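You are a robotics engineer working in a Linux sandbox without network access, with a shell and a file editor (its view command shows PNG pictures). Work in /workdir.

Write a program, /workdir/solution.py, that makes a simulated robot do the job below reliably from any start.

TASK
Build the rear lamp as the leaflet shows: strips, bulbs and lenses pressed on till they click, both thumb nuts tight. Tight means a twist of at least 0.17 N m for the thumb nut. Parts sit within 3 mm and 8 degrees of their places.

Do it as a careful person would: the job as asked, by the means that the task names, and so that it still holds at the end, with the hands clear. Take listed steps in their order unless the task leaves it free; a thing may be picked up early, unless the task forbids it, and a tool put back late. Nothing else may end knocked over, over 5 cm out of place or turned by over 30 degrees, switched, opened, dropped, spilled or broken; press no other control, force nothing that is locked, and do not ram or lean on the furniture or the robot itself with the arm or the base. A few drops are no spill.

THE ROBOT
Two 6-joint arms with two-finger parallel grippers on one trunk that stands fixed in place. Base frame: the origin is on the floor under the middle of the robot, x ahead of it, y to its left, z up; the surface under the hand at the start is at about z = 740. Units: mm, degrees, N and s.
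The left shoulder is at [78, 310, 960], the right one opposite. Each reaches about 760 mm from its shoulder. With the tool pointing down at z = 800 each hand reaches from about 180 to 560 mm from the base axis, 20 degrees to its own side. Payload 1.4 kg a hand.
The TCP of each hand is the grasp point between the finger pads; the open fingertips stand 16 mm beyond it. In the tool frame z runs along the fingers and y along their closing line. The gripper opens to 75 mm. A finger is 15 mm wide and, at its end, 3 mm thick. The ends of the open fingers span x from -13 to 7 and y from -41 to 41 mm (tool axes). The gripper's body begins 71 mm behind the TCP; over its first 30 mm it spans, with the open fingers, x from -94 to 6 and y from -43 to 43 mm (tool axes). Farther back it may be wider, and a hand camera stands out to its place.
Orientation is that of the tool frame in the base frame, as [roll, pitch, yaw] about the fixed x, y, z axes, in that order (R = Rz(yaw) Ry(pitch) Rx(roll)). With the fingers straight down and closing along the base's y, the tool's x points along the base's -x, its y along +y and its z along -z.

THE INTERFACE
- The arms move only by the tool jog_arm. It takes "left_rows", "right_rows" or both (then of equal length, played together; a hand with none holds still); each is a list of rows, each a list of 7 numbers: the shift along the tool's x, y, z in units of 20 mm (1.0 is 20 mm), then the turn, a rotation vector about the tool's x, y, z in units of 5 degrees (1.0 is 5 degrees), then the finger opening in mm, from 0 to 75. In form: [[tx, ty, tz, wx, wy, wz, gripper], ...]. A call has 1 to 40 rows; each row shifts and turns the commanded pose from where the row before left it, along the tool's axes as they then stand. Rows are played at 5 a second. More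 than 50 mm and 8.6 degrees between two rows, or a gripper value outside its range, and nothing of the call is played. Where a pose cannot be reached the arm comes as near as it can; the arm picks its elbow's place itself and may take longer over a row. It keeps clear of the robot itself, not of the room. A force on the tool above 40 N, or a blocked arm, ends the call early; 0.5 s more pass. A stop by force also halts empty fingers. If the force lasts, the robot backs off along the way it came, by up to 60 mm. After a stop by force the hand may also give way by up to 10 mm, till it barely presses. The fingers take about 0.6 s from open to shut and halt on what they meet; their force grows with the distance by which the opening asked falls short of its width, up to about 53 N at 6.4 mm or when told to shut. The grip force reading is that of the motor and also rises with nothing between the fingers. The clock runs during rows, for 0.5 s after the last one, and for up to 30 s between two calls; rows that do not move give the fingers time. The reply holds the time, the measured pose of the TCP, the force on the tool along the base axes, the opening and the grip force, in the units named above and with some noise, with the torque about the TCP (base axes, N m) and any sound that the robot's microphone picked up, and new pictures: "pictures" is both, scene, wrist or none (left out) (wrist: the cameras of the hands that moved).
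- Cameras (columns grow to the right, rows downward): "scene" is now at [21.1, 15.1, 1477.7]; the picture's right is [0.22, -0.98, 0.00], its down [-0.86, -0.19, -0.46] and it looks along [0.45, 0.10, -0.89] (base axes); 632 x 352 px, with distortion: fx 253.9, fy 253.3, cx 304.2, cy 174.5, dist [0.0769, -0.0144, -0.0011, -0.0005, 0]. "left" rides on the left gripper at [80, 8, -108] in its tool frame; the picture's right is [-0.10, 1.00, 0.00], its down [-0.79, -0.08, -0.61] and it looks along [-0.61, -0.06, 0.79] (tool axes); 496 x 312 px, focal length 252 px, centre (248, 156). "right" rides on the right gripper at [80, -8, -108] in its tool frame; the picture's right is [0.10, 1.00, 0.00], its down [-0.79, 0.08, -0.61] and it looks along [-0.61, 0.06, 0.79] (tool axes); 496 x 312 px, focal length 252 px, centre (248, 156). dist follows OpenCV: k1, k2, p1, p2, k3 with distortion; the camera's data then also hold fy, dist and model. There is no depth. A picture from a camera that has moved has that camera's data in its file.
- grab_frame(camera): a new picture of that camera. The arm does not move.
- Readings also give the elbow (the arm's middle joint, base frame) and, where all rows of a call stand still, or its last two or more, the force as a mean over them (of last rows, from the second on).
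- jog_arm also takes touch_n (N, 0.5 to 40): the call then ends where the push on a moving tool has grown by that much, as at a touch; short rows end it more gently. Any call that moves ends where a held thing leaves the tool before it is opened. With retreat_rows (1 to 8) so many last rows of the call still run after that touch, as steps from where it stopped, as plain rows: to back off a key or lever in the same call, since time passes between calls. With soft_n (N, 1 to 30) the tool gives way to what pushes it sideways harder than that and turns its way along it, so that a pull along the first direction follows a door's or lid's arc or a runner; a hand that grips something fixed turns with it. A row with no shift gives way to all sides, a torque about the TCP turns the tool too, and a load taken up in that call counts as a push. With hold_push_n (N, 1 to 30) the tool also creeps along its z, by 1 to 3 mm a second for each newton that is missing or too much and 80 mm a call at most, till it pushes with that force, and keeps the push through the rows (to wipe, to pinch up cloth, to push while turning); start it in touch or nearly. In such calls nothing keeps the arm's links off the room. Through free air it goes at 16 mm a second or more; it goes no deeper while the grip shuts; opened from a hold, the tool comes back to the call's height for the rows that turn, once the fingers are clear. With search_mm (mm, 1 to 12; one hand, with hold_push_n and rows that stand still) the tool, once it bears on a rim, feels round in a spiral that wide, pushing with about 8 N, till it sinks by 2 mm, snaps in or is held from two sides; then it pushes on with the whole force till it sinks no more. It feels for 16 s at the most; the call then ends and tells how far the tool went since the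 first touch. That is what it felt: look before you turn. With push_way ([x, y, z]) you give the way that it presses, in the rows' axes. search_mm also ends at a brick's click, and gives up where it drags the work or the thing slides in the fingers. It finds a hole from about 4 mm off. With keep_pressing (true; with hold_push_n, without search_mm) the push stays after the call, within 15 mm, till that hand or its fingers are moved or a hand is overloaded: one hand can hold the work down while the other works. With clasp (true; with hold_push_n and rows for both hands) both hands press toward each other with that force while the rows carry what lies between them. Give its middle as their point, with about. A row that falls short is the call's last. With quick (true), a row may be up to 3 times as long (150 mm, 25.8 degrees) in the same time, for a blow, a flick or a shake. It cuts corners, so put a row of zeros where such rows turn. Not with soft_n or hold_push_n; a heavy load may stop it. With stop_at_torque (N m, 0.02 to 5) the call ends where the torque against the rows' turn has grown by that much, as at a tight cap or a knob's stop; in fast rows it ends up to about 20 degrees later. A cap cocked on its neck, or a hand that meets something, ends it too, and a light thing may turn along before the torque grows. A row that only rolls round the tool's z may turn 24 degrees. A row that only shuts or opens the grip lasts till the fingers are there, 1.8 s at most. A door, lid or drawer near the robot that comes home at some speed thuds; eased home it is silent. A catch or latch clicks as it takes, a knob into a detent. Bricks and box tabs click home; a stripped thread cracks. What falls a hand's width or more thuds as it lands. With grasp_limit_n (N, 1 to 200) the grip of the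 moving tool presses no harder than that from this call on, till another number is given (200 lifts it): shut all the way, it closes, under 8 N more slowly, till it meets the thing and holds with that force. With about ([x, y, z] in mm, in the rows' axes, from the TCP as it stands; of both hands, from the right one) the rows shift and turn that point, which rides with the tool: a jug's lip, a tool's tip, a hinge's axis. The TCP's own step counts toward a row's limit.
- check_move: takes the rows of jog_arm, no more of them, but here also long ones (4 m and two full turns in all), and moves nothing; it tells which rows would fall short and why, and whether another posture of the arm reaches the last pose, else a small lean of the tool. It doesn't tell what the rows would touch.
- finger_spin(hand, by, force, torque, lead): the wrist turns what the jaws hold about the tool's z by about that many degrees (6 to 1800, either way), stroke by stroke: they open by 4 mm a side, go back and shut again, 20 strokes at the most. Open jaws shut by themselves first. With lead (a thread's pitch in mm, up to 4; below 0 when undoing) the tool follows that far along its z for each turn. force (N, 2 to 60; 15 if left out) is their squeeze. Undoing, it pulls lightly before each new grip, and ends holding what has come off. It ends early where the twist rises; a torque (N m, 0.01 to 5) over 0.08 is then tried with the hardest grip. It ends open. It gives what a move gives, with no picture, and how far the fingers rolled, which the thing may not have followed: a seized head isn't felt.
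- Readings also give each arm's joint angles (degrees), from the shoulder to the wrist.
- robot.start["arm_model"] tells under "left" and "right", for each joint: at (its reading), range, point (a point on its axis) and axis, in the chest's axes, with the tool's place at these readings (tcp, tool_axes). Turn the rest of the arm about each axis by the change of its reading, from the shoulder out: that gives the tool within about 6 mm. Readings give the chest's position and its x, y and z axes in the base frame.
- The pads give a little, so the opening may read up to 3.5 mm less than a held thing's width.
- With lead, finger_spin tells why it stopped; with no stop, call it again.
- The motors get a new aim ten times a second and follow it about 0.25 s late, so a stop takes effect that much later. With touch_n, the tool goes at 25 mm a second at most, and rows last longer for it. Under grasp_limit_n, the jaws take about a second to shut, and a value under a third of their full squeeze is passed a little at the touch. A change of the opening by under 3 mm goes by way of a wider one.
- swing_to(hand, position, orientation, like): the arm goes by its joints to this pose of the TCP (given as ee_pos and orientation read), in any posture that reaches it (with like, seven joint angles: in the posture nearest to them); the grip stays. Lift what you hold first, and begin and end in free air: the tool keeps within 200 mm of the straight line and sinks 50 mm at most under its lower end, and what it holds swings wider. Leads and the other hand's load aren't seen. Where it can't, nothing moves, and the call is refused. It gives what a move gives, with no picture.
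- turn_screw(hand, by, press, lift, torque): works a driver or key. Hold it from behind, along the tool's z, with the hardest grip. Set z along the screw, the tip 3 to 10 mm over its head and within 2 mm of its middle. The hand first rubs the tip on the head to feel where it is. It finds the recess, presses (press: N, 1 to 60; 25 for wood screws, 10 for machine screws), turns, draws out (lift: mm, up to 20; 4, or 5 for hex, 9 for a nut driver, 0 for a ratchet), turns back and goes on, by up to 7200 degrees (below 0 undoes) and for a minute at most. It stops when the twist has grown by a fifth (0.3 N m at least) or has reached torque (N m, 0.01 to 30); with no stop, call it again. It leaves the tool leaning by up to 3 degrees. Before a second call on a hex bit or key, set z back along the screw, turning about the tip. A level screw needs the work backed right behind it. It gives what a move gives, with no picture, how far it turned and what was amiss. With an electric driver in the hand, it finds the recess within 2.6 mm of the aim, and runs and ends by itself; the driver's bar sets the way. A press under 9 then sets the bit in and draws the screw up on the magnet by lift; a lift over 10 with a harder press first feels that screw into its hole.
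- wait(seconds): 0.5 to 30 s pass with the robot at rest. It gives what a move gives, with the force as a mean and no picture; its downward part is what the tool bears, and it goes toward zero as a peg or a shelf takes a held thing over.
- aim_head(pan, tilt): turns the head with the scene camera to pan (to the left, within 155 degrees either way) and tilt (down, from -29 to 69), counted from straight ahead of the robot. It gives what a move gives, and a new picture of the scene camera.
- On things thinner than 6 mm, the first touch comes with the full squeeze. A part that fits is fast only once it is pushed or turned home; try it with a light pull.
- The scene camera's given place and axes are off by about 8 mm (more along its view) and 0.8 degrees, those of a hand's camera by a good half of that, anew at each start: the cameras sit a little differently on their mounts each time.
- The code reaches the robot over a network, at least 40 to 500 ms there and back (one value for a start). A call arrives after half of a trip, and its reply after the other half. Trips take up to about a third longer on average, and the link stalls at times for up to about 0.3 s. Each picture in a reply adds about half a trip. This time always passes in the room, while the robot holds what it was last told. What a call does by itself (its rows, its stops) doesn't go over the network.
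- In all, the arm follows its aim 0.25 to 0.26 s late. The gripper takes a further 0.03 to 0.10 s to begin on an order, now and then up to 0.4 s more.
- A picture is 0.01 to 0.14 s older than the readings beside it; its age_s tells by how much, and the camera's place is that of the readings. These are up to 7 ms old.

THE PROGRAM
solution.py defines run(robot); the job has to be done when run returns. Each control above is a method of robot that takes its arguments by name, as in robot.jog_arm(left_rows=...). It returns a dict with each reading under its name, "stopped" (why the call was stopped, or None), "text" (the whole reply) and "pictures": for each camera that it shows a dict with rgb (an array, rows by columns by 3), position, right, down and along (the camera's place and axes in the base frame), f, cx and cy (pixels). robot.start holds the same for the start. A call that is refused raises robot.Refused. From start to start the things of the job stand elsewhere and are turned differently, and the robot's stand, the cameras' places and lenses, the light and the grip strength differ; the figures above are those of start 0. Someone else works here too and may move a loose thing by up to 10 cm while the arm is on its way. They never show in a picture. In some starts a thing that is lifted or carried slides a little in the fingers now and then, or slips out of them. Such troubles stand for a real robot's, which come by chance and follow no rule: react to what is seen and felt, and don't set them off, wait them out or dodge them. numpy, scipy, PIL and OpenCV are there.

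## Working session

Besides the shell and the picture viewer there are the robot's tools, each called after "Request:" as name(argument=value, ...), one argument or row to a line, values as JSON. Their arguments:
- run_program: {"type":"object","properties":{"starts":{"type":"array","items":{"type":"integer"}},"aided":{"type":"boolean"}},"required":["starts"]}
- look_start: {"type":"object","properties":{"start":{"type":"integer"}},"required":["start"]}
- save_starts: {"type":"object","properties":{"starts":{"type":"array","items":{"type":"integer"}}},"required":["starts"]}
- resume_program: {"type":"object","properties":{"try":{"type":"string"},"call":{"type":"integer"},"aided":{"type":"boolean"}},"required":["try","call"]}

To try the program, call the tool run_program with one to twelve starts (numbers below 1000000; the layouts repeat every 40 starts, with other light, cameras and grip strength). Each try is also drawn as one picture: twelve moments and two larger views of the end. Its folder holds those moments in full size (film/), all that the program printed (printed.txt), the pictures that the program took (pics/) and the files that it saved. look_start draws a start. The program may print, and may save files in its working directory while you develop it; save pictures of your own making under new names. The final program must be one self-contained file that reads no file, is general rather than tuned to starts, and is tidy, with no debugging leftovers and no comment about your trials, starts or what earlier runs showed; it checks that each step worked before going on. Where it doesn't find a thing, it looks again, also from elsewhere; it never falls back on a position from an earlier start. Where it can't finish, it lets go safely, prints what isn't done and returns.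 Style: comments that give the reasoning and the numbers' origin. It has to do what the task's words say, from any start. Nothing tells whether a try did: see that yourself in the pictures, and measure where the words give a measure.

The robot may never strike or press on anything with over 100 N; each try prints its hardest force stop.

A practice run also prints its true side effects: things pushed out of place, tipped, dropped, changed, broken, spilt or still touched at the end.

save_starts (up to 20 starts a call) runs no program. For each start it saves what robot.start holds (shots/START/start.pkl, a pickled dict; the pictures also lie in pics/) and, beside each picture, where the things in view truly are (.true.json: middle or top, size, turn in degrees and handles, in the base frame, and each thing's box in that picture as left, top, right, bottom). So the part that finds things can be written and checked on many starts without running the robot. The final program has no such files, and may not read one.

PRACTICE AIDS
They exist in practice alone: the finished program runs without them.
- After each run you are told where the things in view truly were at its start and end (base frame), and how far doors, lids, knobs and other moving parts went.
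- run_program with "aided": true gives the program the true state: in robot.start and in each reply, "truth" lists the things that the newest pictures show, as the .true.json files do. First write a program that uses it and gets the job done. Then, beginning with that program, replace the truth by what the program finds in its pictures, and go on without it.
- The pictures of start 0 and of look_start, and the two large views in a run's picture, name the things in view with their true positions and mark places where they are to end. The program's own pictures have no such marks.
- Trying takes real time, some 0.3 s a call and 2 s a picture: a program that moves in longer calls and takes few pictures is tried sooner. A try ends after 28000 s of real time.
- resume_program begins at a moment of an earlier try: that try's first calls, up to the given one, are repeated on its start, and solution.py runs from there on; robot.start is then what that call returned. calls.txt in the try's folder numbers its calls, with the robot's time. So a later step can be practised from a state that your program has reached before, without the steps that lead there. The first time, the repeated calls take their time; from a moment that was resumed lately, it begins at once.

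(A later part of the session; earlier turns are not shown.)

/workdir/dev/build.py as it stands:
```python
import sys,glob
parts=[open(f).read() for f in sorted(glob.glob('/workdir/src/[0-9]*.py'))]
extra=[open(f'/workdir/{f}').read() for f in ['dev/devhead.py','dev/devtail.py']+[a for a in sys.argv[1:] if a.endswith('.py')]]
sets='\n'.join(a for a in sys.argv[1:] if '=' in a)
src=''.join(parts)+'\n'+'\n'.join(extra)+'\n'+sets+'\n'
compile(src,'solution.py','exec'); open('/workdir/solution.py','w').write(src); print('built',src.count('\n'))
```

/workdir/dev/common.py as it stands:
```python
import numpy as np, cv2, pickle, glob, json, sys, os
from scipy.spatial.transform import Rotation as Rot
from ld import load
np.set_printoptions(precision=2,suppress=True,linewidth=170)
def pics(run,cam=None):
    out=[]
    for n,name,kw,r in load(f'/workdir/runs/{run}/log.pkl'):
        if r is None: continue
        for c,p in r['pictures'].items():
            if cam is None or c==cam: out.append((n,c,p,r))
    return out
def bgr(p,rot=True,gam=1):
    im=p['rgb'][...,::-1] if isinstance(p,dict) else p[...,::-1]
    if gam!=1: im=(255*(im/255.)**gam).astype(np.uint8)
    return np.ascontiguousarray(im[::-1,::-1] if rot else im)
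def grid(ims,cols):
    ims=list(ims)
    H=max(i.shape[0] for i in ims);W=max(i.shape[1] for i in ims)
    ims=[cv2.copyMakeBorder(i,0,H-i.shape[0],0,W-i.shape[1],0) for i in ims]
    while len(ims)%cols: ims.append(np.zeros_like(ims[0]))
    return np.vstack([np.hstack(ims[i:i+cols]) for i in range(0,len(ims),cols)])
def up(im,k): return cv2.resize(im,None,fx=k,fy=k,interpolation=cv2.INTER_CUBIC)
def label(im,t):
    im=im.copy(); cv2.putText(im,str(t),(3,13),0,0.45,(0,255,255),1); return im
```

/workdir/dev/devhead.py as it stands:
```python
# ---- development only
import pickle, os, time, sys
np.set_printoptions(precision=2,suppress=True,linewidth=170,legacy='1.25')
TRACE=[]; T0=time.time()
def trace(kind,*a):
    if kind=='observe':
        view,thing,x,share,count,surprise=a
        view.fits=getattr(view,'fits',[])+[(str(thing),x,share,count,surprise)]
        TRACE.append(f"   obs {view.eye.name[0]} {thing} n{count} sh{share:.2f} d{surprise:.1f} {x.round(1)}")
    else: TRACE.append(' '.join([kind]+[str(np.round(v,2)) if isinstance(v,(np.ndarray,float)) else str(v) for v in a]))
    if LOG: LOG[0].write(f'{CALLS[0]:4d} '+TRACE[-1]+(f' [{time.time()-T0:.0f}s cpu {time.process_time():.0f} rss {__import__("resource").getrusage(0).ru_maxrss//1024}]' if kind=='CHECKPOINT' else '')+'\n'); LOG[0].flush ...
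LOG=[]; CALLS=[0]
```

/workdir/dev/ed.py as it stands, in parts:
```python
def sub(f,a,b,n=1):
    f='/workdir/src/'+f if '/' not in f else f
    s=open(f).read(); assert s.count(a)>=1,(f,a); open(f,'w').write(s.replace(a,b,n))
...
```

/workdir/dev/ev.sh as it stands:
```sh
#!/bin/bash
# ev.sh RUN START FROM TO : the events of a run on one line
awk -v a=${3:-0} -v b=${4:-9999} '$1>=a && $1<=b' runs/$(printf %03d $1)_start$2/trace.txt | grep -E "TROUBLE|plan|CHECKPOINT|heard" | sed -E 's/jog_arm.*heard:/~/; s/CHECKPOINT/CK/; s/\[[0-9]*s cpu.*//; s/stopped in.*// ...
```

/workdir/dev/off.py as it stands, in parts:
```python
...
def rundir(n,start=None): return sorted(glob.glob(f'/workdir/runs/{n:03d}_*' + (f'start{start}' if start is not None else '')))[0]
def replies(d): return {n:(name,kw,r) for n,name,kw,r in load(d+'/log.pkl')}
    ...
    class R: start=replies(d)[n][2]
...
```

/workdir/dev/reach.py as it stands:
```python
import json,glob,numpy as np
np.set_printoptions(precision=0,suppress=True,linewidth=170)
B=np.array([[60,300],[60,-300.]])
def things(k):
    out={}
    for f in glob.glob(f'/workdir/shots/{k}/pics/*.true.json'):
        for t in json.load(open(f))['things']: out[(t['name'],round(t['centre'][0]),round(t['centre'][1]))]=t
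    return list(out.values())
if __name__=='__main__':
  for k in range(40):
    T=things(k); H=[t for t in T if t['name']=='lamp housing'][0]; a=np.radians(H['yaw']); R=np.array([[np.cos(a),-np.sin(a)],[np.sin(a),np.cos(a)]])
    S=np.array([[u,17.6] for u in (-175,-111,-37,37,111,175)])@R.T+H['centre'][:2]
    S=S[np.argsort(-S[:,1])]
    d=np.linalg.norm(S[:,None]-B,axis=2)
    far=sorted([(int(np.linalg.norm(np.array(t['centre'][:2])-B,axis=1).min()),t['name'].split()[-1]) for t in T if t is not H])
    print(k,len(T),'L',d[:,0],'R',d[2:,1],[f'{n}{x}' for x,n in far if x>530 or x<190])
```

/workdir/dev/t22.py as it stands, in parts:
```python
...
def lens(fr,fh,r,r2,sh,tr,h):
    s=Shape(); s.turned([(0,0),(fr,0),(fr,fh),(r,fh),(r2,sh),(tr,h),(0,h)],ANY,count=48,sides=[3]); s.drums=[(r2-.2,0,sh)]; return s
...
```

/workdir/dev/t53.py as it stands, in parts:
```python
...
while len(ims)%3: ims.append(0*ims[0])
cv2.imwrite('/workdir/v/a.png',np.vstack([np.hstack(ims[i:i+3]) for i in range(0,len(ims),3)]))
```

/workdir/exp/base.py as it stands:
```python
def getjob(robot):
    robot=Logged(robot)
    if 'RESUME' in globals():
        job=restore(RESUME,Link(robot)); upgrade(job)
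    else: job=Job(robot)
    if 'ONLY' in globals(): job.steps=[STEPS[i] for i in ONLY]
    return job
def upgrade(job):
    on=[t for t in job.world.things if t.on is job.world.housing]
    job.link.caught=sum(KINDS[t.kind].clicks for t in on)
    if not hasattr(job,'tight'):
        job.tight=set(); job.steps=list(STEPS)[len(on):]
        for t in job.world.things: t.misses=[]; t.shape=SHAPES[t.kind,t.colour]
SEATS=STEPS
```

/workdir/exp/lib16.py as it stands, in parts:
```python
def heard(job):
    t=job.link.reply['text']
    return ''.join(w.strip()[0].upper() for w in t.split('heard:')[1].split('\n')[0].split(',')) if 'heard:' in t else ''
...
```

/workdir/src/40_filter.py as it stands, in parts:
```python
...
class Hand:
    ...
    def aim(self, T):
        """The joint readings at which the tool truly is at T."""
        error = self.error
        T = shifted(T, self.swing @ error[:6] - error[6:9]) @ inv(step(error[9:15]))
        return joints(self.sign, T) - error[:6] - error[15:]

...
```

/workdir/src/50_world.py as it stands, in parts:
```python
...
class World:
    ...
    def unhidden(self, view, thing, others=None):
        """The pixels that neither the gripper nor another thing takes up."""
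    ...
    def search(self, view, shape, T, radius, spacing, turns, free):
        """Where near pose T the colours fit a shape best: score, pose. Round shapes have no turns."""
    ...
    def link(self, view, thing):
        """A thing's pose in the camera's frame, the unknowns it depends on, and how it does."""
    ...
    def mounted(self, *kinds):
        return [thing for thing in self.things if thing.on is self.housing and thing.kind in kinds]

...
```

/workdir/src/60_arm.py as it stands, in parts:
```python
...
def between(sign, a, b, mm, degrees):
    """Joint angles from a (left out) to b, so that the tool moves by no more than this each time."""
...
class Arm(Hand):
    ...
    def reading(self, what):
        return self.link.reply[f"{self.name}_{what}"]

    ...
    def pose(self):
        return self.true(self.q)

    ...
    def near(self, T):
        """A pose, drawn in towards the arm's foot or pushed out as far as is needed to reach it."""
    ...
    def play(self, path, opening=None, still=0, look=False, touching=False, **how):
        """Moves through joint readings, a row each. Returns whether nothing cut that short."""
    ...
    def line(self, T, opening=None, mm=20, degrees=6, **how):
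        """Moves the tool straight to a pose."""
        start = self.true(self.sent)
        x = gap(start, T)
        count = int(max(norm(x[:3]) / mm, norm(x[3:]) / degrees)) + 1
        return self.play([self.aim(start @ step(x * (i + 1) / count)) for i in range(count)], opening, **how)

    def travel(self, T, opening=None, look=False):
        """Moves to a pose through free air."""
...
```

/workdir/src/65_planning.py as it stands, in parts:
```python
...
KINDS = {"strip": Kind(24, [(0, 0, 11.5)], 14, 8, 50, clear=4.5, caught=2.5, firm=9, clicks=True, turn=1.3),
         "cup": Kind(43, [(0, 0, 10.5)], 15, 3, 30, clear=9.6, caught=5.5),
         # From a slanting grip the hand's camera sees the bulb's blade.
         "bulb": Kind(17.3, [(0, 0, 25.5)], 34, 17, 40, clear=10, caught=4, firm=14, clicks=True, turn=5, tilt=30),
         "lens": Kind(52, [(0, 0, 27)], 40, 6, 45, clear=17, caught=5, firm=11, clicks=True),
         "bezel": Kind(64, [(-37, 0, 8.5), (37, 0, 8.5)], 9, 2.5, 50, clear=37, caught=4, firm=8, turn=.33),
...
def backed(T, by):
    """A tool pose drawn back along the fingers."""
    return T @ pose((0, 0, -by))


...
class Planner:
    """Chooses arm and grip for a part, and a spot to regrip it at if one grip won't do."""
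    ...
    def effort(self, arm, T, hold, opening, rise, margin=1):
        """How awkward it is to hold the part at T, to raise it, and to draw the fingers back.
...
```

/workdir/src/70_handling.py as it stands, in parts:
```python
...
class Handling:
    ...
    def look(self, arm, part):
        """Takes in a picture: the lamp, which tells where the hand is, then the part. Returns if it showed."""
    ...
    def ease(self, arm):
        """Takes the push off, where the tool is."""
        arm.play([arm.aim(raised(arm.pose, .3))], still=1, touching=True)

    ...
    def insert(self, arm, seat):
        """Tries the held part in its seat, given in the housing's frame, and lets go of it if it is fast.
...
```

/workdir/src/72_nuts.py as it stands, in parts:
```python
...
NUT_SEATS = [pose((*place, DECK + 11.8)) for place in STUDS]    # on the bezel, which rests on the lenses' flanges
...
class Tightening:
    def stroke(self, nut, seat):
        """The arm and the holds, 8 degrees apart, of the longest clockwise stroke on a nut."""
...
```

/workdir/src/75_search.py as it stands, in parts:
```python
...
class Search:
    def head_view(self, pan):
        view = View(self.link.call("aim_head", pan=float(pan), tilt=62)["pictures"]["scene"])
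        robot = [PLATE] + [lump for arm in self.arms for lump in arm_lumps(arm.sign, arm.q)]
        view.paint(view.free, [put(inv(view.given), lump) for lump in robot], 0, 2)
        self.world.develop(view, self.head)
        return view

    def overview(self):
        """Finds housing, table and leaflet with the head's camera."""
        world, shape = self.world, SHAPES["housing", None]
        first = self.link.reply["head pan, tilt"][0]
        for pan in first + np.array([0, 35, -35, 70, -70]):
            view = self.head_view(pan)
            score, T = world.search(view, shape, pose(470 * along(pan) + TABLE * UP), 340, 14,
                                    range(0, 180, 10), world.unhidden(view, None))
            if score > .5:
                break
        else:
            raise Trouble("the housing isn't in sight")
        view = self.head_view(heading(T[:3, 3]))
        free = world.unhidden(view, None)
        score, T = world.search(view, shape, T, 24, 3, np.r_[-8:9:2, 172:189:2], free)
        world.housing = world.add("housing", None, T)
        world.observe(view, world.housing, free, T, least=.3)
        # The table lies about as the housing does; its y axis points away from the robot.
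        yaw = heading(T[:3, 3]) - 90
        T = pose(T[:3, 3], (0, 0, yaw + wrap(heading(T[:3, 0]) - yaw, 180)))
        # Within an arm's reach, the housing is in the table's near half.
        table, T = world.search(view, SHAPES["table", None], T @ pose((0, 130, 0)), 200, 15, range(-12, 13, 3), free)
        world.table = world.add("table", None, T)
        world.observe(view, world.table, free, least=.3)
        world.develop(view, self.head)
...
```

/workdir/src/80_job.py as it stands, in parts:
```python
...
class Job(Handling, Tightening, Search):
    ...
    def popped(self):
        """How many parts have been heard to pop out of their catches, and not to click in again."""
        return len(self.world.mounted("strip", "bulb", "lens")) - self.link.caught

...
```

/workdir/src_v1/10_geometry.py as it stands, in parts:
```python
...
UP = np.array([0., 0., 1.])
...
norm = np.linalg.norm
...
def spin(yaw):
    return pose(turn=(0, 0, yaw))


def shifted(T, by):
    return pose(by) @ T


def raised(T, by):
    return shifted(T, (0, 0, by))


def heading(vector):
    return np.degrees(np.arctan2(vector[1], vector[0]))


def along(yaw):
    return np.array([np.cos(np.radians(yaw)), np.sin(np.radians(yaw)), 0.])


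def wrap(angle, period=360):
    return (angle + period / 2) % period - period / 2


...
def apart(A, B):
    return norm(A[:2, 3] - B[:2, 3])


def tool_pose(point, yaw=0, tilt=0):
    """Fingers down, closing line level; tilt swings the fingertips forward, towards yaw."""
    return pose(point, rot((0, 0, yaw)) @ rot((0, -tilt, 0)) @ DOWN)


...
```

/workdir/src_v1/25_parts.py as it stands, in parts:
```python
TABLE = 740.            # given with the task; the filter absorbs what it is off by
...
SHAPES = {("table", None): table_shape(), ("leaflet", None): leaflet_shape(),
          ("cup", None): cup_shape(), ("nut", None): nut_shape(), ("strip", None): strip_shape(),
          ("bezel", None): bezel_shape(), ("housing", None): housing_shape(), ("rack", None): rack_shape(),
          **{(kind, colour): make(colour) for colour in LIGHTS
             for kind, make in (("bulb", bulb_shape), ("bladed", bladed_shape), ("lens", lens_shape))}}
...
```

Request:
resume_program(
  try="037_start46",
  call=717,
  aided=true,
)

```text
start 46: the program ran to its end; ended at 1774 s after 65 calls; force stops 0; side effects: none; picture: runs/040_start46/film.png
truly, at the start (base frame, mm): lamp housing middle [519.0, 296.0, 764.0], turned 85.0 degrees; reflector cup middle [429.0, 623.0, 747.0], turned 179.0 degrees; reflector cup middle [352.0, 38.0, 747.0], turned -89.0 degrees; reflector cup middle [669.0, 20.0, 747.0], turned -115.0 degrees; bezel middle [349.0, 304.0, 744.0], turned -101.0 degrees; orange bulb middle [371.0, -144.0, 757.0], turned 117.0 degrees; orange lens middle [526.0, 577.0, 760.0], turned -53.0 degrees; red bulb middle [618.0, -73.0, 757.0], turned -148.0 degrees; red lens middle [339.0, 781.0, 760.0], turned -179.0 degrees; white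 bulb middle [667.0, -56.0, 757.0], turned 112.0 degrees; clear lens middle [302.0, 548.0, 760.0], turned -17.0 degrees; red bulb middle [403.0, 21.0, 757.0], turned 119.0 degrees; red lens middle [644.0, 646.0, 760.0], turned -78.0 degrees; thumb nut middle [538.0, 21.0, 747.0], turned -93.0 degrees; reflex strip middle [308.0, 665.0, 747.0], turned 55.0 degrees; thumb nut middle [309.0, -183.0, 747.0], turned 174.0 degrees
truly, at the end (base frame, mm): lamp housing middle [518.0, 296.0, 764.0], turned 85.0 degrees; reflector cup middle [503.0, 334.0, 771.0], turned 85.0 degrees; bezel middle [500.0, 297.0, 771.0], turned -95.0 degrees; orange lens middle [490.0, 187.0, 784.0], turned -90.0 degrees; red lens middle [497.0, 261.0, 784.0], turned 115.0 degrees; clear lens middle [504.0, 334.0, 784.0], turned -50.0 degrees; red lens middle [511.0, 408.0, 784.0], turned -113.0 degrees; thumb nut middle [484.0, 123.0, 783.0], turned -115.0 degrees; reflex strip middle [568.0, 392.0, 771.0], turned -95.0 degrees; thumb nut middle [517.0, 472.0, 783.0], turned -130.0 degrees; reflex strip middle [550.0, 193.0, 771.0], turned -96.0 degrees; leaflet middle [732.0, 318.0, 873.0], turned -92.0 degrees
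white lens
jab in8S@8 outP@-0  => 0 6s
grip at shutS@1 down pull1 openP@0 off  => 0 23s
grip pull at shutS@2 down pull-1 openP@-1 off  => 0 41s
grip twist at shutS@1 down twist pull2 openP@0 off  => 0 64s
edge(15, 0) in3S@3 outP@-1  => 0 70s
edge(-15, 0) in2S@2 outP@-1  => 0 76s
edge(0, 15) in1 out  => 0 80s
edge(0, -15) in1 out  => 0 83s
orange lens
jab in9S@9 out  => 1 88s
red lens
jab in10SSS@10 outPPP@-0  => 0 93s
grip at shutS@0 down pull1 open off  => 1 111s
red lens
jab in10SS@10 outP@-1  => 1 116s
```

```bash
cd /workdir; cat > exp/lib19.py <<'E'
def nutyaw(job,nut):
    tr=job.link.reply.get('truth') or []
    N=[t['yaw'] for t in tr if 'nut' in t['name'] and norm(np.array(t['centre'][:2])-nut.pose[:2,3])<15]
    return N[0] if N else None
STROKES={}; HOLDS={}
def nudge(job,nut,by,show=True):
    """turns a nut by about this true angle; + tightens"""
    kind,housing=KINDS['nut'],job.world.housing
    seat=min(NUT_SEATS,key=lambda s:apart(s,nut.T))
    if nut not in STROKES: STROKES[nut]=job.stroke(nut,seat)
    arm,holds=STROKES[nut]; T=housing.T@seat; h=holds[len(holds)//2]
    arm.travel(arm.near(backed(T@h,40)),kind.width+8,look=True); job.look(arm,nut); T=housing.T@seat
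    arm.line(T@h,mm=8,still=2,look=True); y0=y=nutyaw(job,nut); out=[]
    arm.play([],0,still=2,grasp_limit_n=45); out.append(heard(job)); a=0
    for i in range(30):
        left=by-wrap(y0-y)
        if left*np.sign(by)<.6: break
        a+=np.sign(by)*np.clip(abs(left)+(3 if i==0 else 0),2,12)
        arm.play([arm.aim(T@spin(-a)@h)] if abs(left)<5 else between(arm.sign,arm.sent,arm.aim(T@spin(-a)@h),20,6),still=2,touching=True,look=True)
        y=nutyaw(job,nut); out.append(f"{arm.reading('wrist_torque')[2]*100:.0f}{heard(job)}")
    job.ease(arm); arm.play([],30.5,still=2,touching=True); out.append(heard(job)); arm.line(arm.near(backed(arm.pose,45)),mm=10,look=True); job.look(arm,nut)
    if show: print(f' nut {seat[0,3]:.0f}: {y0:.0f}->{nutyaw(job,nut):.0f}',' '.join(o for o in out if o))
def jab(job,lens,deep=4.5):
    w=job.world; c0=job.link.caught
    if lens not in HOLDS:
        pl=Planner(w,job.arms,lens)
        HOLDS[lens]=min(((pl.effort(a,lens.pose,h,0,25),a,h) for h in [backed(tool_pose((0,0,40),t,0),16) for t in range(0,360,30)] for a in job.arms),key=lambda x:x[0])[1:]
    arm,h=HOLDS[lens]; T=lens.pose@h
    arm.travel(raised(T,12),0)
    arm.line(raised(T,-deep),mm=6,still=2,touching=True); a=heard(job)+f'{arm.push:.0f}'
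    arm.line(raised(T,12),mm=10,still=2,touching=True)
    return f'{lens.colour[0]}:{a}{heard(job)}'
E
cat > exp/e19.py <<'E'
def run(robot):
    job=getjob(robot); w=job.world; t0=time.time(); job.link.caught-=4
    L=sorted(w.mounted('lens'),key=lambda l:l.T[0,3]); N=w.mounted('nut')
    for level in range(5):
        for n in N: nudge(job,n,-5)
        print(level,' '.join(jab(job,l) for l in L),'popped',job.popped(),f'{time.time()-t0:.0f}s')
        if job.popped()<=0 or time.time()-t0>500: break
    for n in N: nudge(job,n,3)
    print('up',job.popped(),' '.join(jab(job,l) for l in L),'popped',job.popped(),f'{time.time()-t0:.0f}s')
E
python dev/build.py exp/base.py exp/lib16.py exp/lib19.py exp/e19.py "RESUME='/workdir/runs/037_start46/ck_717.pkl'"
```

```text
built 2445
```

Request:
resume_program(
  try="037_start46",
  call=717,
  aided=true,
)

```text
start 46: the program ran to its end; ended at 1870 s after 108 calls; force stops 0; side effects: none; picture: runs/041_start46/film.png
truly, at the start (base frame, mm): lamp housing middle [519.0, 296.0, 764.0], turned 85.0 degrees; reflector cup middle [429.0, 623.0, 747.0], turned 179.0 degrees; reflector cup middle [352.0, 38.0, 747.0], turned -89.0 degrees; reflector cup middle [669.0, 20.0, 747.0], turned -115.0 degrees; bezel middle [349.0, 304.0, 744.0], turned -101.0 degrees; orange bulb middle [371.0, -144.0, 757.0], turned 117.0 degrees; orange lens middle [526.0, 577.0, 760.0], turned -53.0 degrees; red bulb middle [618.0, -73.0, 757.0], turned -148.0 degrees; red lens middle [339.0, 781.0, 760.0], turned -179.0 degrees; white bulb middle [667.0, -56.0, 757.0], turned 112.0 degrees; clear lens middle [302.0, 548.0, 760.0], turned -17.0 degrees; red bulb middle [403.0, 21.0, 757.0], turned 119.0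 degrees; red lens middle [644.0, 646.0, 760.0], turned -78.0 degrees; thumb nut middle [538.0, 21.0, 747.0], turned -93.0 degrees; reflex strip middle [308.0, 665.0, 747.0], turned 55.0 degrees; thumb nut middle [309.0, -183.0, 747.0], turned 174.0 degrees
truly, at the end (base frame, mm): lamp housing middle [518.0, 296.0, 764.0], turned 85.0 degrees; reflector cup middle [503.0, 335.0, 771.0], turned 85.0 degrees; bezel middle [500.0, 297.0, 771.0], turned -95.0 degrees; orange lens middle [490.0, 188.0, 784.0], turned -90.0 degrees; red lens middle [497.0, 261.0, 784.0], turned 115.0 degrees; white bulb middle [504.0, 335.0, 781.0], turned -99.0 degrees; clear lens middle [504.0, 335.0, 784.0], turned -51.0 degrees; red lens middle [511.0, 409.0, 784.0], turned -113.0 degrees; thumb nut middle [484.0, 124.0, 783.0], turned -101.0 degrees; reflex strip middle [568.0, 392.0, 771.0], turned -95.0 degrees; thumb nut middle [517.0, 472.0, 783.0], turned -118.0 degrees; reflex strip middle [550.0, 193.0, 771.0], turned -96.0 degrees; leaflet middle [732.0, 318.0, 873.0], turned -92.0 degrees
 nut -175: -115->-110 -38 -28 PPPP
 nut 175: -130->-125 -28
0 o:S7 r:S3 w:SS4PP r:S7 popped 1 97s
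 nut -175: -109->-104 -23 -35 -24
 nut 175: -125->-120 -25 -19
1 o:3P r:3 w:S3P r:6P popped 3 192s
 nut -175: -104->-97 -18 PPP
 nut 175: -120->-114 -18
2 o:S5 r:4 w:S6 r:S8 popped 0 289s
 nut -175: -97->-101 24
 nut 175: -114->-118 23
up 0 o:4P r:S4P w:P3 r:5 popped 2 387s
```

```bash
cd /workdir; cat > exp/e20.py <<'E'
def jab2(job,lens,deep,slow=False,off=(0,0)):
    w=job.world; c0=job.link.caught
    if lens not in HOLDS:
        pl=Planner(w,job.arms,lens)
        HOLDS[lens]=min(((pl.effort(a,lens.pose,h,0,25),a,h) for h in [backed(tool_pose((0,0,40),t,0),16) for t in range(0,360,30)] for a in job.arms),key=lambda x:x[0])[1:]
    arm,h=HOLDS[lens]; T=shifted(lens.pose@h,(*off,0))
    arm.travel(raised(T,12),0); c1=job.link.caught
    arm.line(raised(T,-deep),mm=8,still=2,touching=True); a=heard(job); c2=job.link.caught
    arm.line(raised(T,12),mm=3 if slow else 30,still=2,touching=True)
    return job.link.caught<c2, c2-c1, f"{'abcd'[int((lens.T[0,3]+148)//74)]}{'!'*(c1!=c0)}{a}.{heard(job)}"
def run(robot):
    job=getjob(robot); w=job.world; t0=time.time(); job.link.caught-=4
    L=sorted(w.mounted('lens'),key=lambda l:l.T[0,3]); N=w.mounted('nut'); rng=np.random.default_rng(0)
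    nudge(job,N[0],-17); nudge(job,N[1],-15); nudge(job,N[0],3); nudge(job,N[1],3)
    for level in range(8):
        doubt={l:1. for l in L}; out=[f'n{job.popped()}']
        for k in range(14):
            if job.popped()<=0: break
            l=max(L,key=doubt.get); n=job.popped()
            failed,gained,text=jab2(job,l,(4.5,8)[k%2],slow=level%2,off=rng.uniform(-8,8,2)); out.append(text)
            own=(gained>0)-failed
            doubt[l]=.9*max(doubt[l],.6) if failed else 0
            if n-job.popped()<own or (not gained and not failed):
                for o in L:
                    if o is not l: doubt[o]+=.4 if n-job.popped()<own else .05
        print(level,' '.join(out),'popped',job.popped(),f'{time.time()-t0:.0f}s')
        if time.time()-t0>480: break
        nudge(job,N[level%2],1.5)
E
python dev/build.py exp/base.py exp/lib16.py exp/lib19.py exp/e20.py "RESUME='/workdir/runs/037_start46/ck_717.pkl'"
```

```text
built 2464
```

Request:
resume_program(
  try="037_start46",
  call=717,
  aided=true,
)

```text
start 46: the program ran to its end; ended at 1880 s after 110 calls; force stops 0; side effects: none; picture: runs/042_start46/film.png
truly, at the start (base frame, mm): lamp housing middle [519.0, 296.0, 764.0], turned 85.0 degrees; reflector cup middle [429.0, 623.0, 747.0], turned 179.0 degrees; reflector cup middle [352.0, 38.0, 747.0], turned -89.0 degrees; reflector cup middle [669.0, 20.0, 747.0], turned -115.0 degrees; bezel middle [349.0, 304.0, 744.0], turned -101.0 degrees; orange bulb middle [371.0, -144.0, 757.0], turned 117.0 degrees; orange lens middle [526.0, 577.0, 760.0], turned -53.0 degrees; red bulb middle [618.0, -73.0, 757.0], turned -148.0 degrees; red lens middle [339.0, 781.0, 760.0], turned -179.0 degrees; white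 bulb middle [667.0, -56.0, 757.0], turned 112.0 degrees; clear lens middle [302.0, 548.0, 760.0], turned -17.0 degrees; red bulb middle [403.0, 21.0, 757.0], turned 119.0 degrees; red lens middle [644.0, 646.0, 760.0], turned -78.0 degrees; thumb nut middle [538.0, 21.0, 747.0], turned -93.0 degrees; reflex strip middle [308.0, 665.0, 747.0], turned 55.0 degrees; thumb nut middle [309.0, -183.0, 747.0], turned 174.0 degrees
truly, at the end (base frame, mm): lamp housing middle [518.0, 296.0, 764.0], turned 85.0 degrees; reflector cup middle [503.0, 335.0, 771.0], turned 85.0 degrees; bezel middle [500.0, 297.0, 771.0], turned -95.0 degrees; orange lens middle [490.0, 188.0, 784.0], turned -90.0 degrees; red lens middle [497.0, 261.0, 784.0], turned 115.0 degrees; white bulb middle [504.0, 335.0, 781.0], turned -99.0 degrees; clear lens middle [504.0, 335.0, 784.0], turned -51.0 degrees; red lens middle [511.0, 409.0, 784.0], turned -113.0 degrees; thumb nut middle [484.0, 124.0, 783.0], turned -109.0 degrees; reflex strip middle [569.0, 392.0, 771.0], turned -95.0 degrees; thumb nut middle [517.0, 472.0, 783.0], turned -127.0 degrees; reflex strip middle [550.0, 193.0, 771.0], turned -96.0 degrees; leaflet middle [732.0, 318.0, 873.0], turned -92.0 degrees
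 nut -175: -115->-98 -30 -19
 nut 175: -130->-115 -26 -15
 nut -175: -98->-101 24
 nut 175: -115->-119 26
0 n4 aS.P bS.P cSS.PP dS.P aS. bS. cS. dS. popped 0 221s
 nut -175: -101->-104 27
1 n0 popped 0 249s
 nut 175: -119->-121 25
2 n0 popped 0 277s
 nut -175: -104->-105 28
3 n0 popped 0 304s
 nut 175: -121->-123 29
4 n0 popped 0 331s
 nut -175: -105->-107 31
5 n0 popped 0 362s
 nut 175: -123->-125 30
6 n0 popped 0 391s
 nut -175: -107->-109 37
7 n0 popped 0 412s
 nut 175: -125->-127 26
```

```bash
cd /workdir; cat runs/037_start181/trace.txt | cut -c1-150 | head -20; ls runs/037_start181/pics; cat dev/off.py | head -60; sed -n 1,191p src/30_vision.py
```

```text
   1 jog_arm l 11  t=2.8 p=[78.0, 519.2, 979.6] F=[0.3, 2.6, 1.0] Mz=-0.03 o=75.1 g=0.0
   2 jog_arm r 10  t=5.5 p=[318.9, -300.4, 1188.2] F=[0.0, 1.4, 1.9] Mz=-0.01 o=75.1 g=0.1
   3 aim_head l 0 {'pan': 23.2, 'tilt': 62} t=6.6 p=[78.1, 518.9, 979.5] F=[0.4, -0.6, -0.1] Mz=0.02 o=75.1 g=0.0
   4 aim_head l 0 {'pan': 58.2, 'tilt': 62} t=8.6 p=[78.1, 518.9, 979.5] F=[0.2, 0.8, 0.1] Mz=-0.01 o=75.1 g=0.0
   5 aim_head l 0 {'pan': -11.8, 'tilt': 62} t=10.9 p=[78.1, 518.9, 979.5] F=[0.3, 0.4, -0.3] Mz=0.0 o=75.1 g=0.0
   6 aim_head l 0 {'pan': 93.2, 'tilt': 62} t=13.6 p=[78.1, 518.9, 979.5] F=[-0.8, -0.3, -0.3] Mz=-0.01 o=75.1 g=0.1
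   7 aim_head l 0 {'pan': -46.8, 'tilt': 62} t=16.8 p=[78.1, 518.9, 979.5] F=[-0.5, 1.2, -0.1] Mz=0.03 o=75.1 g=0.1
   8 jog_arm l 1  t=18.0 p=[78.8, 519.8, 980.1] F=[-0.7, -1.6, -1.2] Mz=0.02 o=75.1 g=0.1
   9 jog_arm r 1  t=18.8 p=[319.9, -300.3, 1189.3] F=[-0.4, 0.3, -1.7] Mz=-0.02 o=75.1 g=0.0
000_left.json
000_left.png
000_right.json
000_right.png
000_scene.json
000_scene.png
004_scene.json
004_scene.png
005_scene.json
005_scene.png
006_scene.json
006_scene.png
007_scene.json
007_scene.png
008_scene.json
008_scene.png
# offline access to a run: the built solution.py, a checkpoint and the log
import sys; sys.path.insert(0,'/workdir/dev')
exec(compile(open('/workdir/solution.py').read(),'/workdir/solution.py','exec'))
from common import pics,bgr,up,label,load,json,glob
from common import grid as montage
def rundir(n,start=None): return sorted(glob.glob(f'/workdir/runs/{n:03d}_*' + (f'start{start}' if start is not None else '')))[0]
def replies(d): return {n:(name,kw,r) for n,name,kw,r in load(d+'/log.pkl')}
def job_at(d,n):
    class R: start=replies(d)[n][2]
    return restore(f'{d}/ck_{n}.pkl',Link(R))
def canvas(view,k=2,gam=.7): return up(bgr(view.rgb.astype(np.uint8),False,gam),k)
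def dots(im,u,k=2,col=(0,255,0),r=12):
    for p in np.clip(u,-50,2000): cv2.circle(im,tuple(np.round(((p+.5)*k-.5)*16).astype(int).tolist()),r,col,-1,cv2.LINE_AA,4)
    return im
def overlay(job,arm,r,things=None,k=2,crop=None):
    v=View(r['pictures'][arm.name]); job.link.reply=r; v.joints=arm.q; v.opening=arm.opening; v.eye=arm
    im=cv2.resize(canvas(v,1,.7),None,fx=k,fy=k,interpolation=cv2.INTER_CUBIC)
    for t in things or job.world.things:
        if t.kind in('table',): continue
        M=inv(arm.camera(v))@t.pose
        dots(im,v.outline(t.shape,M,v.free)[1],k,(0,255,0) if t.on is not arm else (255,255,0),int(6*k))
    if crop is not None:
        c=v.pixels(put(inv(arm.mount),(0,0,16))).round().astype(int); a,b=crop
        im=im[max(0,k*(c[1]-b)):k*(c[1]+b),max(0,k*(c[0]-a)):k*(c[0]+a)]
    return im

# ---------------------------------------------------------------- pictures

TONE = np.array([.07, -.19])    # the table's colour in an average camera, see find_tints


def ramp(x, low, high):
    return np.clip((x - low) / (high - low), 0, 1)


def blur(image, sigma):
    return cv2.GaussianBlur(image, (0, 0), sigma)


class View:
    """One picture. free marks the pixels that show something else than the gripper."""

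    def __init__(self, picture):
        self.rgb = picture["rgb"].astype(np.float32)
        self.focal = np.array([picture["f"], picture.get("fy", picture["f"])])
        self.centre = np.array([picture["cx"], picture["cy"]]) - .5
        self.distortion = picture.get("dist")
        axes = np.linalg.svd(np.c_[picture["right"], picture["down"], picture["along"]])
        self.given = pose(picture["position"], axes[0] @ axes[2])
        self.free = np.ones(self.rgb.shape[:2], np.uint8)
        smooth = blur(self.rgb, .8)
        self.slope = [cv2.Scharr(smooth, cv2.CV_32F, *d) / 32 for d in ((1, 0), (0, 1))]
        self.tints = {}

    def pixels(self, points):
        u = points[..., :2] / np.maximum(points[..., 2:], 1.)
        if self.distortion is not None:
            k1, k2, p1, p2, k3 = self.distortion
            x, y = u[..., 0], u[..., 1]
            r = np.minimum(x * x + y * y, 3)
            u = np.stack([x * k + 2 * p1 * x * y + p2 * (r + 2 * x * x),
                          y * k + p1 * (r + 2 * y * y) + 2 * p2 * x * y], -1)
        return u * self.focal + self.centre

    @staticmethod
    def sample(image, pixels):
        """The image's values at an array of pixels; zero outside of it."""
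        flat = np.clip(pixels.reshape(-1, 2), -9, 9999).astype(np.float32)
        padded = np.resize(flat, (len(flat) // 1024 + 1, 1024, 2))
        values = cv2.remap(image, padded, None, cv2.INTER_LINEAR)
        return values.reshape(-1, *image.shape[2:])[:len(flat)].reshape(pixels.shape[:-1] + image.shape[2:])

    def paint(self, mask, lumps, value, grow):
        """Draws convex point sets, given in the camera's frame."""
        for lump in lumps:
            front, back = lump[lump[:, 2] > 10, None], lump[lump[:, 2] <= 10]
            if len(front):      # what lies behind the camera is cut off
                cuts = front + (back - front) * (front[..., 2:] - 10) / (front - back)[..., 2:]
                lump = np.vstack([front[:, 0], cuts.reshape(-1, 3)])
                hull = cv2.convexHull(np.round(self.pixels(lump)).astype(np.int32))
                cv2.fillConvexPoly(mask, hull, value)
                cv2.polylines(mask, [hull], True, value, 2 * grow + 1)

    def find_tints(self, bare, tone):
        """Rates each pixel for each colour class, against the bare table around it.

        bare marks where the table may show; tone is the table's (red, blue) over green, as
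        logarithms. Ratios of colours don't change in shadows, and the local table colour
        takes out the camera's colour cast. Returns the tone as found in this picture.
        """
        log = np.log(blur(self.rgb, .8) + 6)
        look = np.dstack([log[..., 0] - log[..., 1], log[..., 2] - log[..., 1], log.mean(2)])
        for reach in (.16, .1, .06, .04):
            table = bare & (norm(look[..., :2] - tone, axis=2) < reach) & (look[..., 2] > 3.9 + 3 * (reach - .04))
            if table.sum() > 1500:
                tone = np.median(look[table][:, :2], 0)
        level = np.median(look[table][:, 2]) if table.sum() > 1500 else 4.8
        sums = np.dstack([look * table[..., None], table]).astype(np.float32)
        sums = cv2.resize(blur(cv2.resize(sums, None, fx=.25, fy=.25, interpolation=cv2.INTER_AREA), 4),
                          table.shape[::-1]) + 1e-3 * np.array([*tone, level, 1], np.float32)
        red, blue, light = np.moveaxis(look - sums[..., :3] / sums[..., 3:], 2, 0)
        coloured = ramp(red, .2, .45)
        yellow = ramp(-blue / np.maximum(red, .1), .35, .65)
        grey = ramp(blue - .3 * red, .025, .085) * (1 - coloured)
        dark = ramp(-light, .45, .8)
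        odd = np.maximum(ramp(np.hypot(red, blue), .03, .09), ramp(abs(light), .12, .35))
        self.tints = {"red": coloured * (1 - yellow), "orange": coloured * yellow,
                      "dark": grey * dark, "white": grey * (1 - dark), "grey": grey, "table": 1 - odd,
                      "bright": grey * ramp(light, .02, .16)}
        return tone

    def outline(self, shape, M, free):
        """A shape's edges in view at pose M in the camera's frame: edges, pixels, outward normals."""
        edges = shape.visible(inv(M)[:3, 3])
        points = put(M, edges[:, :3])
        at = self.pixels(points)
        first, second = edges[:, 3:6], edges[:, 6:9]
        tangent = np.cross(first, second)
        facing = ((inv(M)[:3, 3] - edges[:, :3]) * second).sum(1)[:, None] > 0
        outward = np.where(facing, np.cross(second, tangent), np.cross(tangent, first))
        run, out = (self.pixels(points + .1 * d @ M[:3, :3].T) - at for d in (tangent, outward))
        normals = run[:, ::-1] * (1, -1) / (norm(run, axis=1)[:, None] + 1e-12)
        normals *= np.sign((normals * out).sum(1))[:, None]
        seen = (self.sample(free, at) > 0) & (points[:, 2] > 30)
        return edges[seen], at[seen], normals[seen]

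    def contrast(self, pixels, normals, change):
        """The strength of an edge of the expected way and colour at these pixels (edge, trial, 2)."""
        gx, gy = (self.sample(s, pixels) for s in self.slope)
        nx, ny = normals[:, 0, None, None], normals[:, 1, None, None]
        across, askew = gx * nx + gy * ny, gx * ny - gy * nx
        known = change.any(1)[:, None]
        strength = np.where(known, -(across * change[:, None]).sum(2), norm(across, axis=2))
        return strength - .5 * np.where(known, abs((askew * change[:, None]).sum(2)), norm(askew, axis=2))

    def nearest_edges(self, at, normals, change, reach, least):
        """Looks along each normal for an edge of the picture: its distance, and whether there is one."""
        steps = np.arange(-reach, reach + .01, .5)
        strength = self.contrast(at[:, None] + steps[:, None] * normals[:, None], normals, change)
        before, middle, after = strength[:, :-2], strength[:, 1:-1], strength[:, 2:]
        peak = (middle > before) & (middle >= after) & (middle > least * 1.73)
        best = (peak * np.sqrt(abs(middle)) * np.exp(-.5 * (steps[1:-1] / reach) ** 2)).argmax(1)
        pick = np.arange(len(at)), best
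        fine = .25 * (before - after)[pick] / np.minimum((before - 2 * middle + after)[pick], -1e-6)
        return steps[1:-1][best] + fine, peak[pick]

    def sweep(self, shape, M, prior, free):
        """Slides a shape's outline over all places that the prior allows.

        Returns the step to the best one, and by how many pixels the outline may still be off.
        """
        edges, at, normals = (a[::len(a) // 120 + 1] for a in self.outline(shape, M, free))
        if len(edges) < 8:
            return np.zeros(6), 0
        J = slopes(lambda d: self.pixels(put(M @ step(d), edges[:, :3])), 6)
        G = J.mean(0)
        C = G @ prior @ G.T + .3 * np.eye(2)
        gain = prior @ G.T @ np.linalg.inv(C)
        variances, axes = np.linalg.eigh(C)
        trials = grid(*(np.linspace(-4, 4, 1 + 2 * int(min(4 * v ** .5, 22))) for v in variances), [0])[:, :2]
        trials = trials[norm(trials, axis=1) <= 4]
        steps = (trials * variances ** .5) @ axes.T @ gain.T
        strength = self.contrast(at[:, None] + np.einsum("npk,tk->ntp", J, steps), normals, edges[:, 9:12])
        score = np.average(np.sqrt(np.clip(strength, 0, 16)), 0, edges[:, 13]) - .012 * (trials ** 2).sum(1)
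        rest = np.einsum("npk,kl,npl->n", J, prior - gain @ G @ prior, J)
        return steps[score.argmax()], np.sqrt(rest.mean() + max(variances[1] / 200, .3))

    def fit(self, shape, M, prior, free, reaches=(3, 2, 2), worth=20, least=1.2, start=np.zeros(6)):
        """Moves a shape from pose M till its outline lies on the picture's edges.

        prior is the covariance of that step. Neighbouring edge points err alike, so all
        together count for no more than worth points of 0.3 px each, and a seventh unknown
        lets the whole outline swell or shrink, as blur and sharpening make it do.
        Returns the step, its covariance, the share of the outline found, and its length.
        """
        x = np.r_[start, 0.]
        stiffness = np.diag(np.full(7, 1 / .25 ** 2))
        stiffness[:6, :6] = np.linalg.inv(prior)
        for reach in reaches:
            now = M @ step(x)
            edges, at, normals = self.outline(shape, now, free)
            if len(edges) < 8:
                return np.zeros(6), prior, 0., 0
            distance, found = self.nearest_edges(at, normals, edges[:, 9:12], reach, least)
            J = slopes(lambda d: (self.pixels(put(now @ step(d), edges[:, :3])) * normals).sum(1), 6)
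            J = np.c_[J, np.ones(len(J))]
            wanted = distance + J[:, :6] @ x[:6]
            trust = edges[:, 13] * min(1, worth / len(J)) / .3 ** 2
            for _ in range(4):
                miss = wanted - J @ x
                weight = found * trust / (1 + (3.5 * miss / reach) ** 2) ** 2
                H = stiffness + J.T @ (J * weight[:, None])
                x = np.linalg.solve(H, J.T @ (weight * wanted))
        share = np.average(found & (abs(wanted - J @ x) < .8), weights=np.sqrt(trust))
        return x[:6], np.linalg.inv(H)[:6, :6], share, len(J)

    def match(self, shape, camera, places, yaws, free):
        """How well the colours fit a shape standing at each of many places (1 at best).

        Without yaws the shape is round, and its x axis is turned towards the camera.
        """
        if yaws is None:
            yaws = heading((camera[:3, 3] - places).T)
        c, s = np.cos(np.radians(yaws))[:, None], np.sin(np.radians(yaws))[:, None]
        score, shown = 0., 1.
        for points, weights in shape.probes:
            x, y, z = points.T
            world = np.stack([c * x - s * y, s * x + c * y, z + 0 * c], -1) + places[:, None]
            at = self.pixels(put(inv(camera), world))
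            seen = self.sample(free, at) > 0
            value = self.sample(sum(w * self.tints[t] for t, w in weights.items()), at)
            score = score + (value * seen).sum(1) / np.maximum(seen.sum(1), .4 * len(points))
            shown = np.minimum(shown, seen.mean(1))
        return score * (shown > .15)
```

```bash
cd /workdir; cat dev/ed.py; cat dev/mock.py | head -60; cat > dev/t70.py <<'E'
from off import *
d=rundir(37,181); R=replies(d)
ims=[]
for n in (3,4,5):
    r=R[n][2]
    class Rb: start=r
    job=Job(Rb); job.link.call=lambda *a,**k:r
    v=job.head_view(0); pan=R[n][1]['pan']
    s,T=job.world.search(v,SHAPES['housing',None],pose(470*along(pan)+TABLE*UP),340,14,range(0,180,10),job.world.unhidden(v,None))
    print(n,s,T[:3,3],heading(T[:3,0]),job.head.tone)
    if n==3: ims=[bgr(v.rgb.astype(np.uint8),False,1),cv2.cvtColor((v.tints['dark']*255*(.3+.7*v.free)).astype(np.uint8),8),cv2.cvtColor((v.tints['grey']*255).astype(np.uint8),8),cv2.cvtColor((v.tints['table']*255).astype(np.uint8),8)]
cv2.imwrite('/workdir/v/a.png',np.vstack([np.hstack(ims[:2]),np.hstack(ims[2:])]))
E
python dev/build.py exp/base.py; cd dev; OMP_NUM_THREADS=1 python t70.py
```

```text
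def sub(f,a,b,n=1):
    f='/workdir/src/'+f if '/' not in f else f
    s=open(f).read(); assert s.count(a)>=1,(f,a); open(f,'w').write(s.replace(a,b,n))
def cut(f,a,b,new):
    """replace from the text a up to (not including) the text b"""
    f='/workdir/src/'+f if '/' not in f else f
    s=open(f).read(); i=s.index(a); j=s.index(b,i) if b else len(s); open(f,'w').write(s[:i]+new+s[j:])
# a world from the saved truth, and arms that are where they are told
from off import *
from reach import things
NAMES={'lamp housing':('housing',None),'reflector cup':('cup',None),'bezel':('bezel',None),'thumb nut':('nut',None),'reflex strip':('strip',None),'clear lens':('lens','white')}
def sort_of(n):
    if n in NAMES: return NAMES[n]
    c,k=n.split()[0],n.split()[-1]
    return (k,c) if k in('bulb','lens') else None
class FakeRobot:
    start={'text':'','pictures':{}}
def setq(arm,q,o=40):
    from scipy.spatial.transform import Rotation
    T=forward(arm.sign,q); r=arm.link.reply
    r[arm.name+'_ee_pos']=T[:3,3]; r[arm.name+'_orientation']=Rotation.from_matrix(T[:3,:3]).as_euler('xyz',degrees=True); r[arm.name+'_opening']=o
def mock(k):
    R=FakeRobot(); R.start={'text':'','pictures':{}}
    for n,s in(('left',1),('right',-1)):
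        R.start.update({n+'_ee_pos':[300,300*s,960],n+'_orientation':[180,0,180],n+'_opening':40})
    job=Job(R); w=job.world
    for a in job.arms: setq(a,a.aim(a.home)); a.sent=a.q
    T=things(k); H=[t for t in T if t['name']=='lamp housing'][0]
    w.housing=w.add('housing',None,pose((*H['centre'][:2],TABLE),(0,0,H['yaw'])))
    L=pickle.load(open('/workdir/dev/layouts.pkl','rb'))[k]
    w.table=w.add('table',None,L['table']); w.table.T[2,3]=TABLE; w.table.T[:3,:3]=rot((0,0,heading(L['table'][:3,0]))); w.leaflet=w.add('leaflet',None,L['leaflet'])
    for t in T:
        s=sort_of(t['name'])
        if s and s[0]!='housing':
            P=true_pose(t); P[2,3]=TABLE+(6 if P[2,3]>744 else 0)
            if all(apart(P,o.T)>5 or o.kind!=s[0] for o in w.things): w.add(*s,P).belief=4
    for a,b,P in L['more']:
        if w.count(a,b)<EVIDENT[a,b][0]: w.add(a,b,pose((*P[:2,3],TABLE),(0,0,heading(P[:3,0])))).belief=4
    return job
TABLE_OFF=(0,94,0)
if __name__=='__main__':
    j=job_at(rundir(23),288); w=j.world
    print(gap(w.housing.T,w.table.T),gap(w.housing.T,w.leaflet.T))
    for k in range(40):
        w=mock(k).world; print(k,len(w.loose()),[(s,w.count(*s)) for s in EVIDENT if w.count(*s)!=EVIDENT[s][0] and s[0]!='rack'],gap(w.table.T,w.leaflet.T)[[0,1,5]].round(),end=' | ')
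built 2371
3 0.43203399976094564 [417.99 241.15 740.  ] 100.0 [ 0.1  -0.19]
4 0.4514736359318098 [415.67 238.45 740.  ] 100.0 [ 0.1  -0.19]
5 0.43765758474667865 [418.07 239.89 740.  ] 100.0 [ 0.1  -0.18]
```

View /workdir/v/a.png

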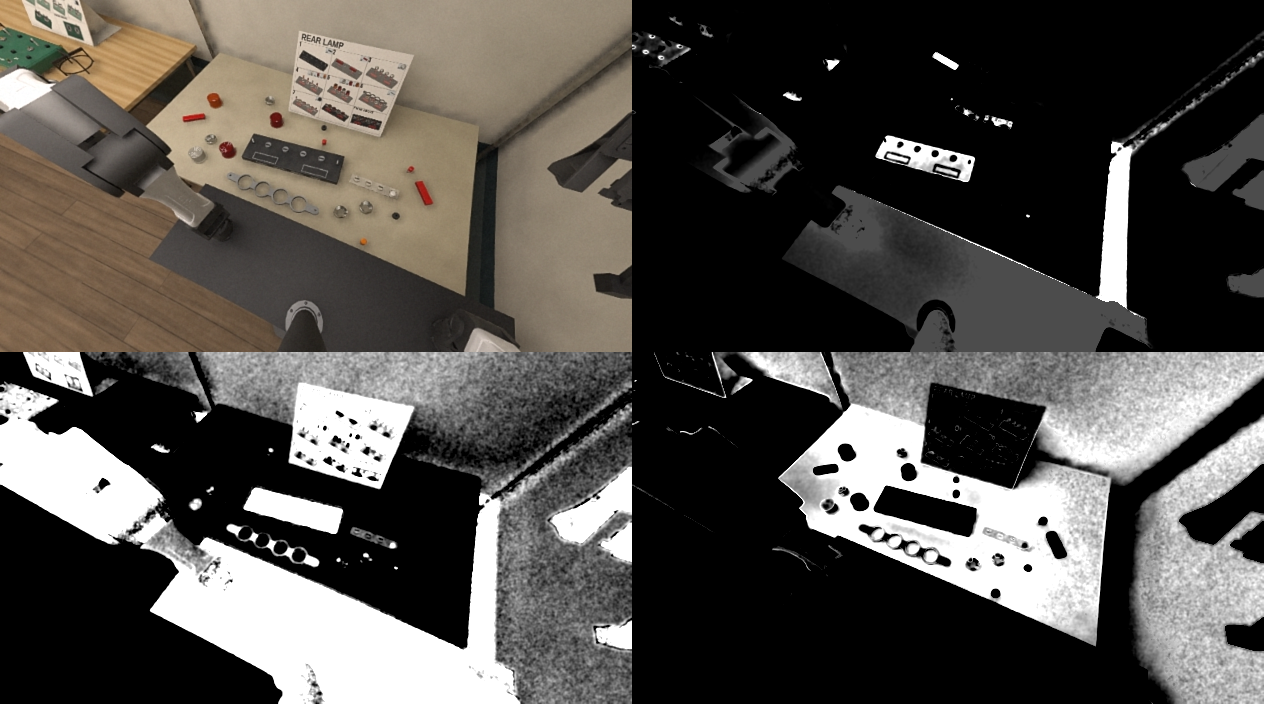

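```bash
cd /workdir; python - <<'E'
import sys; sys.path.insert(0,'dev')
from ed import *
sub('75_search.py','''            score, T = world.search(view, shape, pose(470 * along(pan) + TABLE * UP), 340, 14,
                                    range(0, 180, 10), world.unhidden(view, None))
            if score > .5:''','''            free = world.unhidden(view, None)
            _, T = world.search(view, shape, pose(470 * along(pan) + TABLE * UP), 340, 14, range(0, 180, 6), free)
            score, T = world.search(view, shape, T, 20, 4, range(-8, 9, 2), free)
            if score > .5:''')
E
W=2500 dev/ev.sh 37 127 200 9999; echo; W=2000 dev/ev.sh 37 156 200 9999; cat runs/037_start127/printed.txt runs/037_start156/printed.txt | cut -c1-200
```

```text
 204 CK cup on ; 204 plan orange bulb left direct 30 [585 161]; 213 CK orange bulb over ; 220 ~ snap; 224 CK orange bulb on ; 224 plan red bulb left direct 30 [640 99]; 233 CK red bulb over ; 240 ~ snap; 244 CK red bulb on ; 244 plan white bulb right direct 47 [634 -51]; 252 TROUBLE the bulb's blade can't be made out; 263 plan white bulb left direct 30 [267 0]; 273 CK white bulb over ; 291 TROUBLE the bulb's blade can't be made out; 303 plan white bulb left direct 30 [389 425]; 304 TROUBLE the white bulb isn't where it was; 307 plan white bulb left direct 30 [364 440]; 309 TROUBLE the white bulb doesn't show clearly; 311 plan white bulb left direct 30 [364 440]; 312 TROUBLE the white bulb isn't where it was; 323 plan white bulb left direct 30 [363 445]; 324 TROUBLE the white bulb isn't where it was;

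 206 CK cup on ; 206 plan orange bulb left direct 30 [400 -6]; 215 CK orange bulb over ; 222 ~ snap; 226 CK orange bulb on ; 235 plan red bulb right relay 30 [ 621 -160]; 250 plan red bulb left direct 30 [269 5]; 260 CK red bulb over ; 267 ~ snap; 271 CK red bulb on ; 271 plan white bulb left direct 30 [543 22]; 280 CK white bulb over ; 287 ~ snap; 291 CK white bulb on ; 320 plan red bulb left direct 30 [247 33]; 322 TROUBLE the red bulb doesn't show clearly; 324 plan red bulb right direct 30 [247 33]; 326 TROUBLE the red bulb isn't where it was; 394 TROUBLE no red bulb is to be seen; 448 TROUBLE no red bulb is to be seen; 504 TROUBLE no red bulb is to be seen; 559 TROUBLE no red bulb is to be seen;
the bulb's blade can't be made out; trying again
the bulb's blade can't be made out; trying again
the white bulb isn't where it was; trying again
the white bulb doesn't show clearly; trying again
the white bulb isn't where it was; trying again
the white bulb isn't where it was
Giving up: the white bulb isn't where it was.
Not done: white bulb, red bulb, orange lens, red lens, white lens, red lens, bezel, nut, nut, a nut isn't tight, a nut isn't tight.
the red bulb doesn't show clearly; trying again
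the red bulb isn't where it was; trying again
no red bulb is to be seen; trying again
no red bulb is to be seen; trying again
no red bulb is to be seen; trying again
no red bulb is to be seen
Giving up: no red bulb is to be seen.
Not done: red bulb, orange lens, red lens, white lens, red lens, bezel, nut, nut, a nut isn't tight, a nut isn't tight.
```

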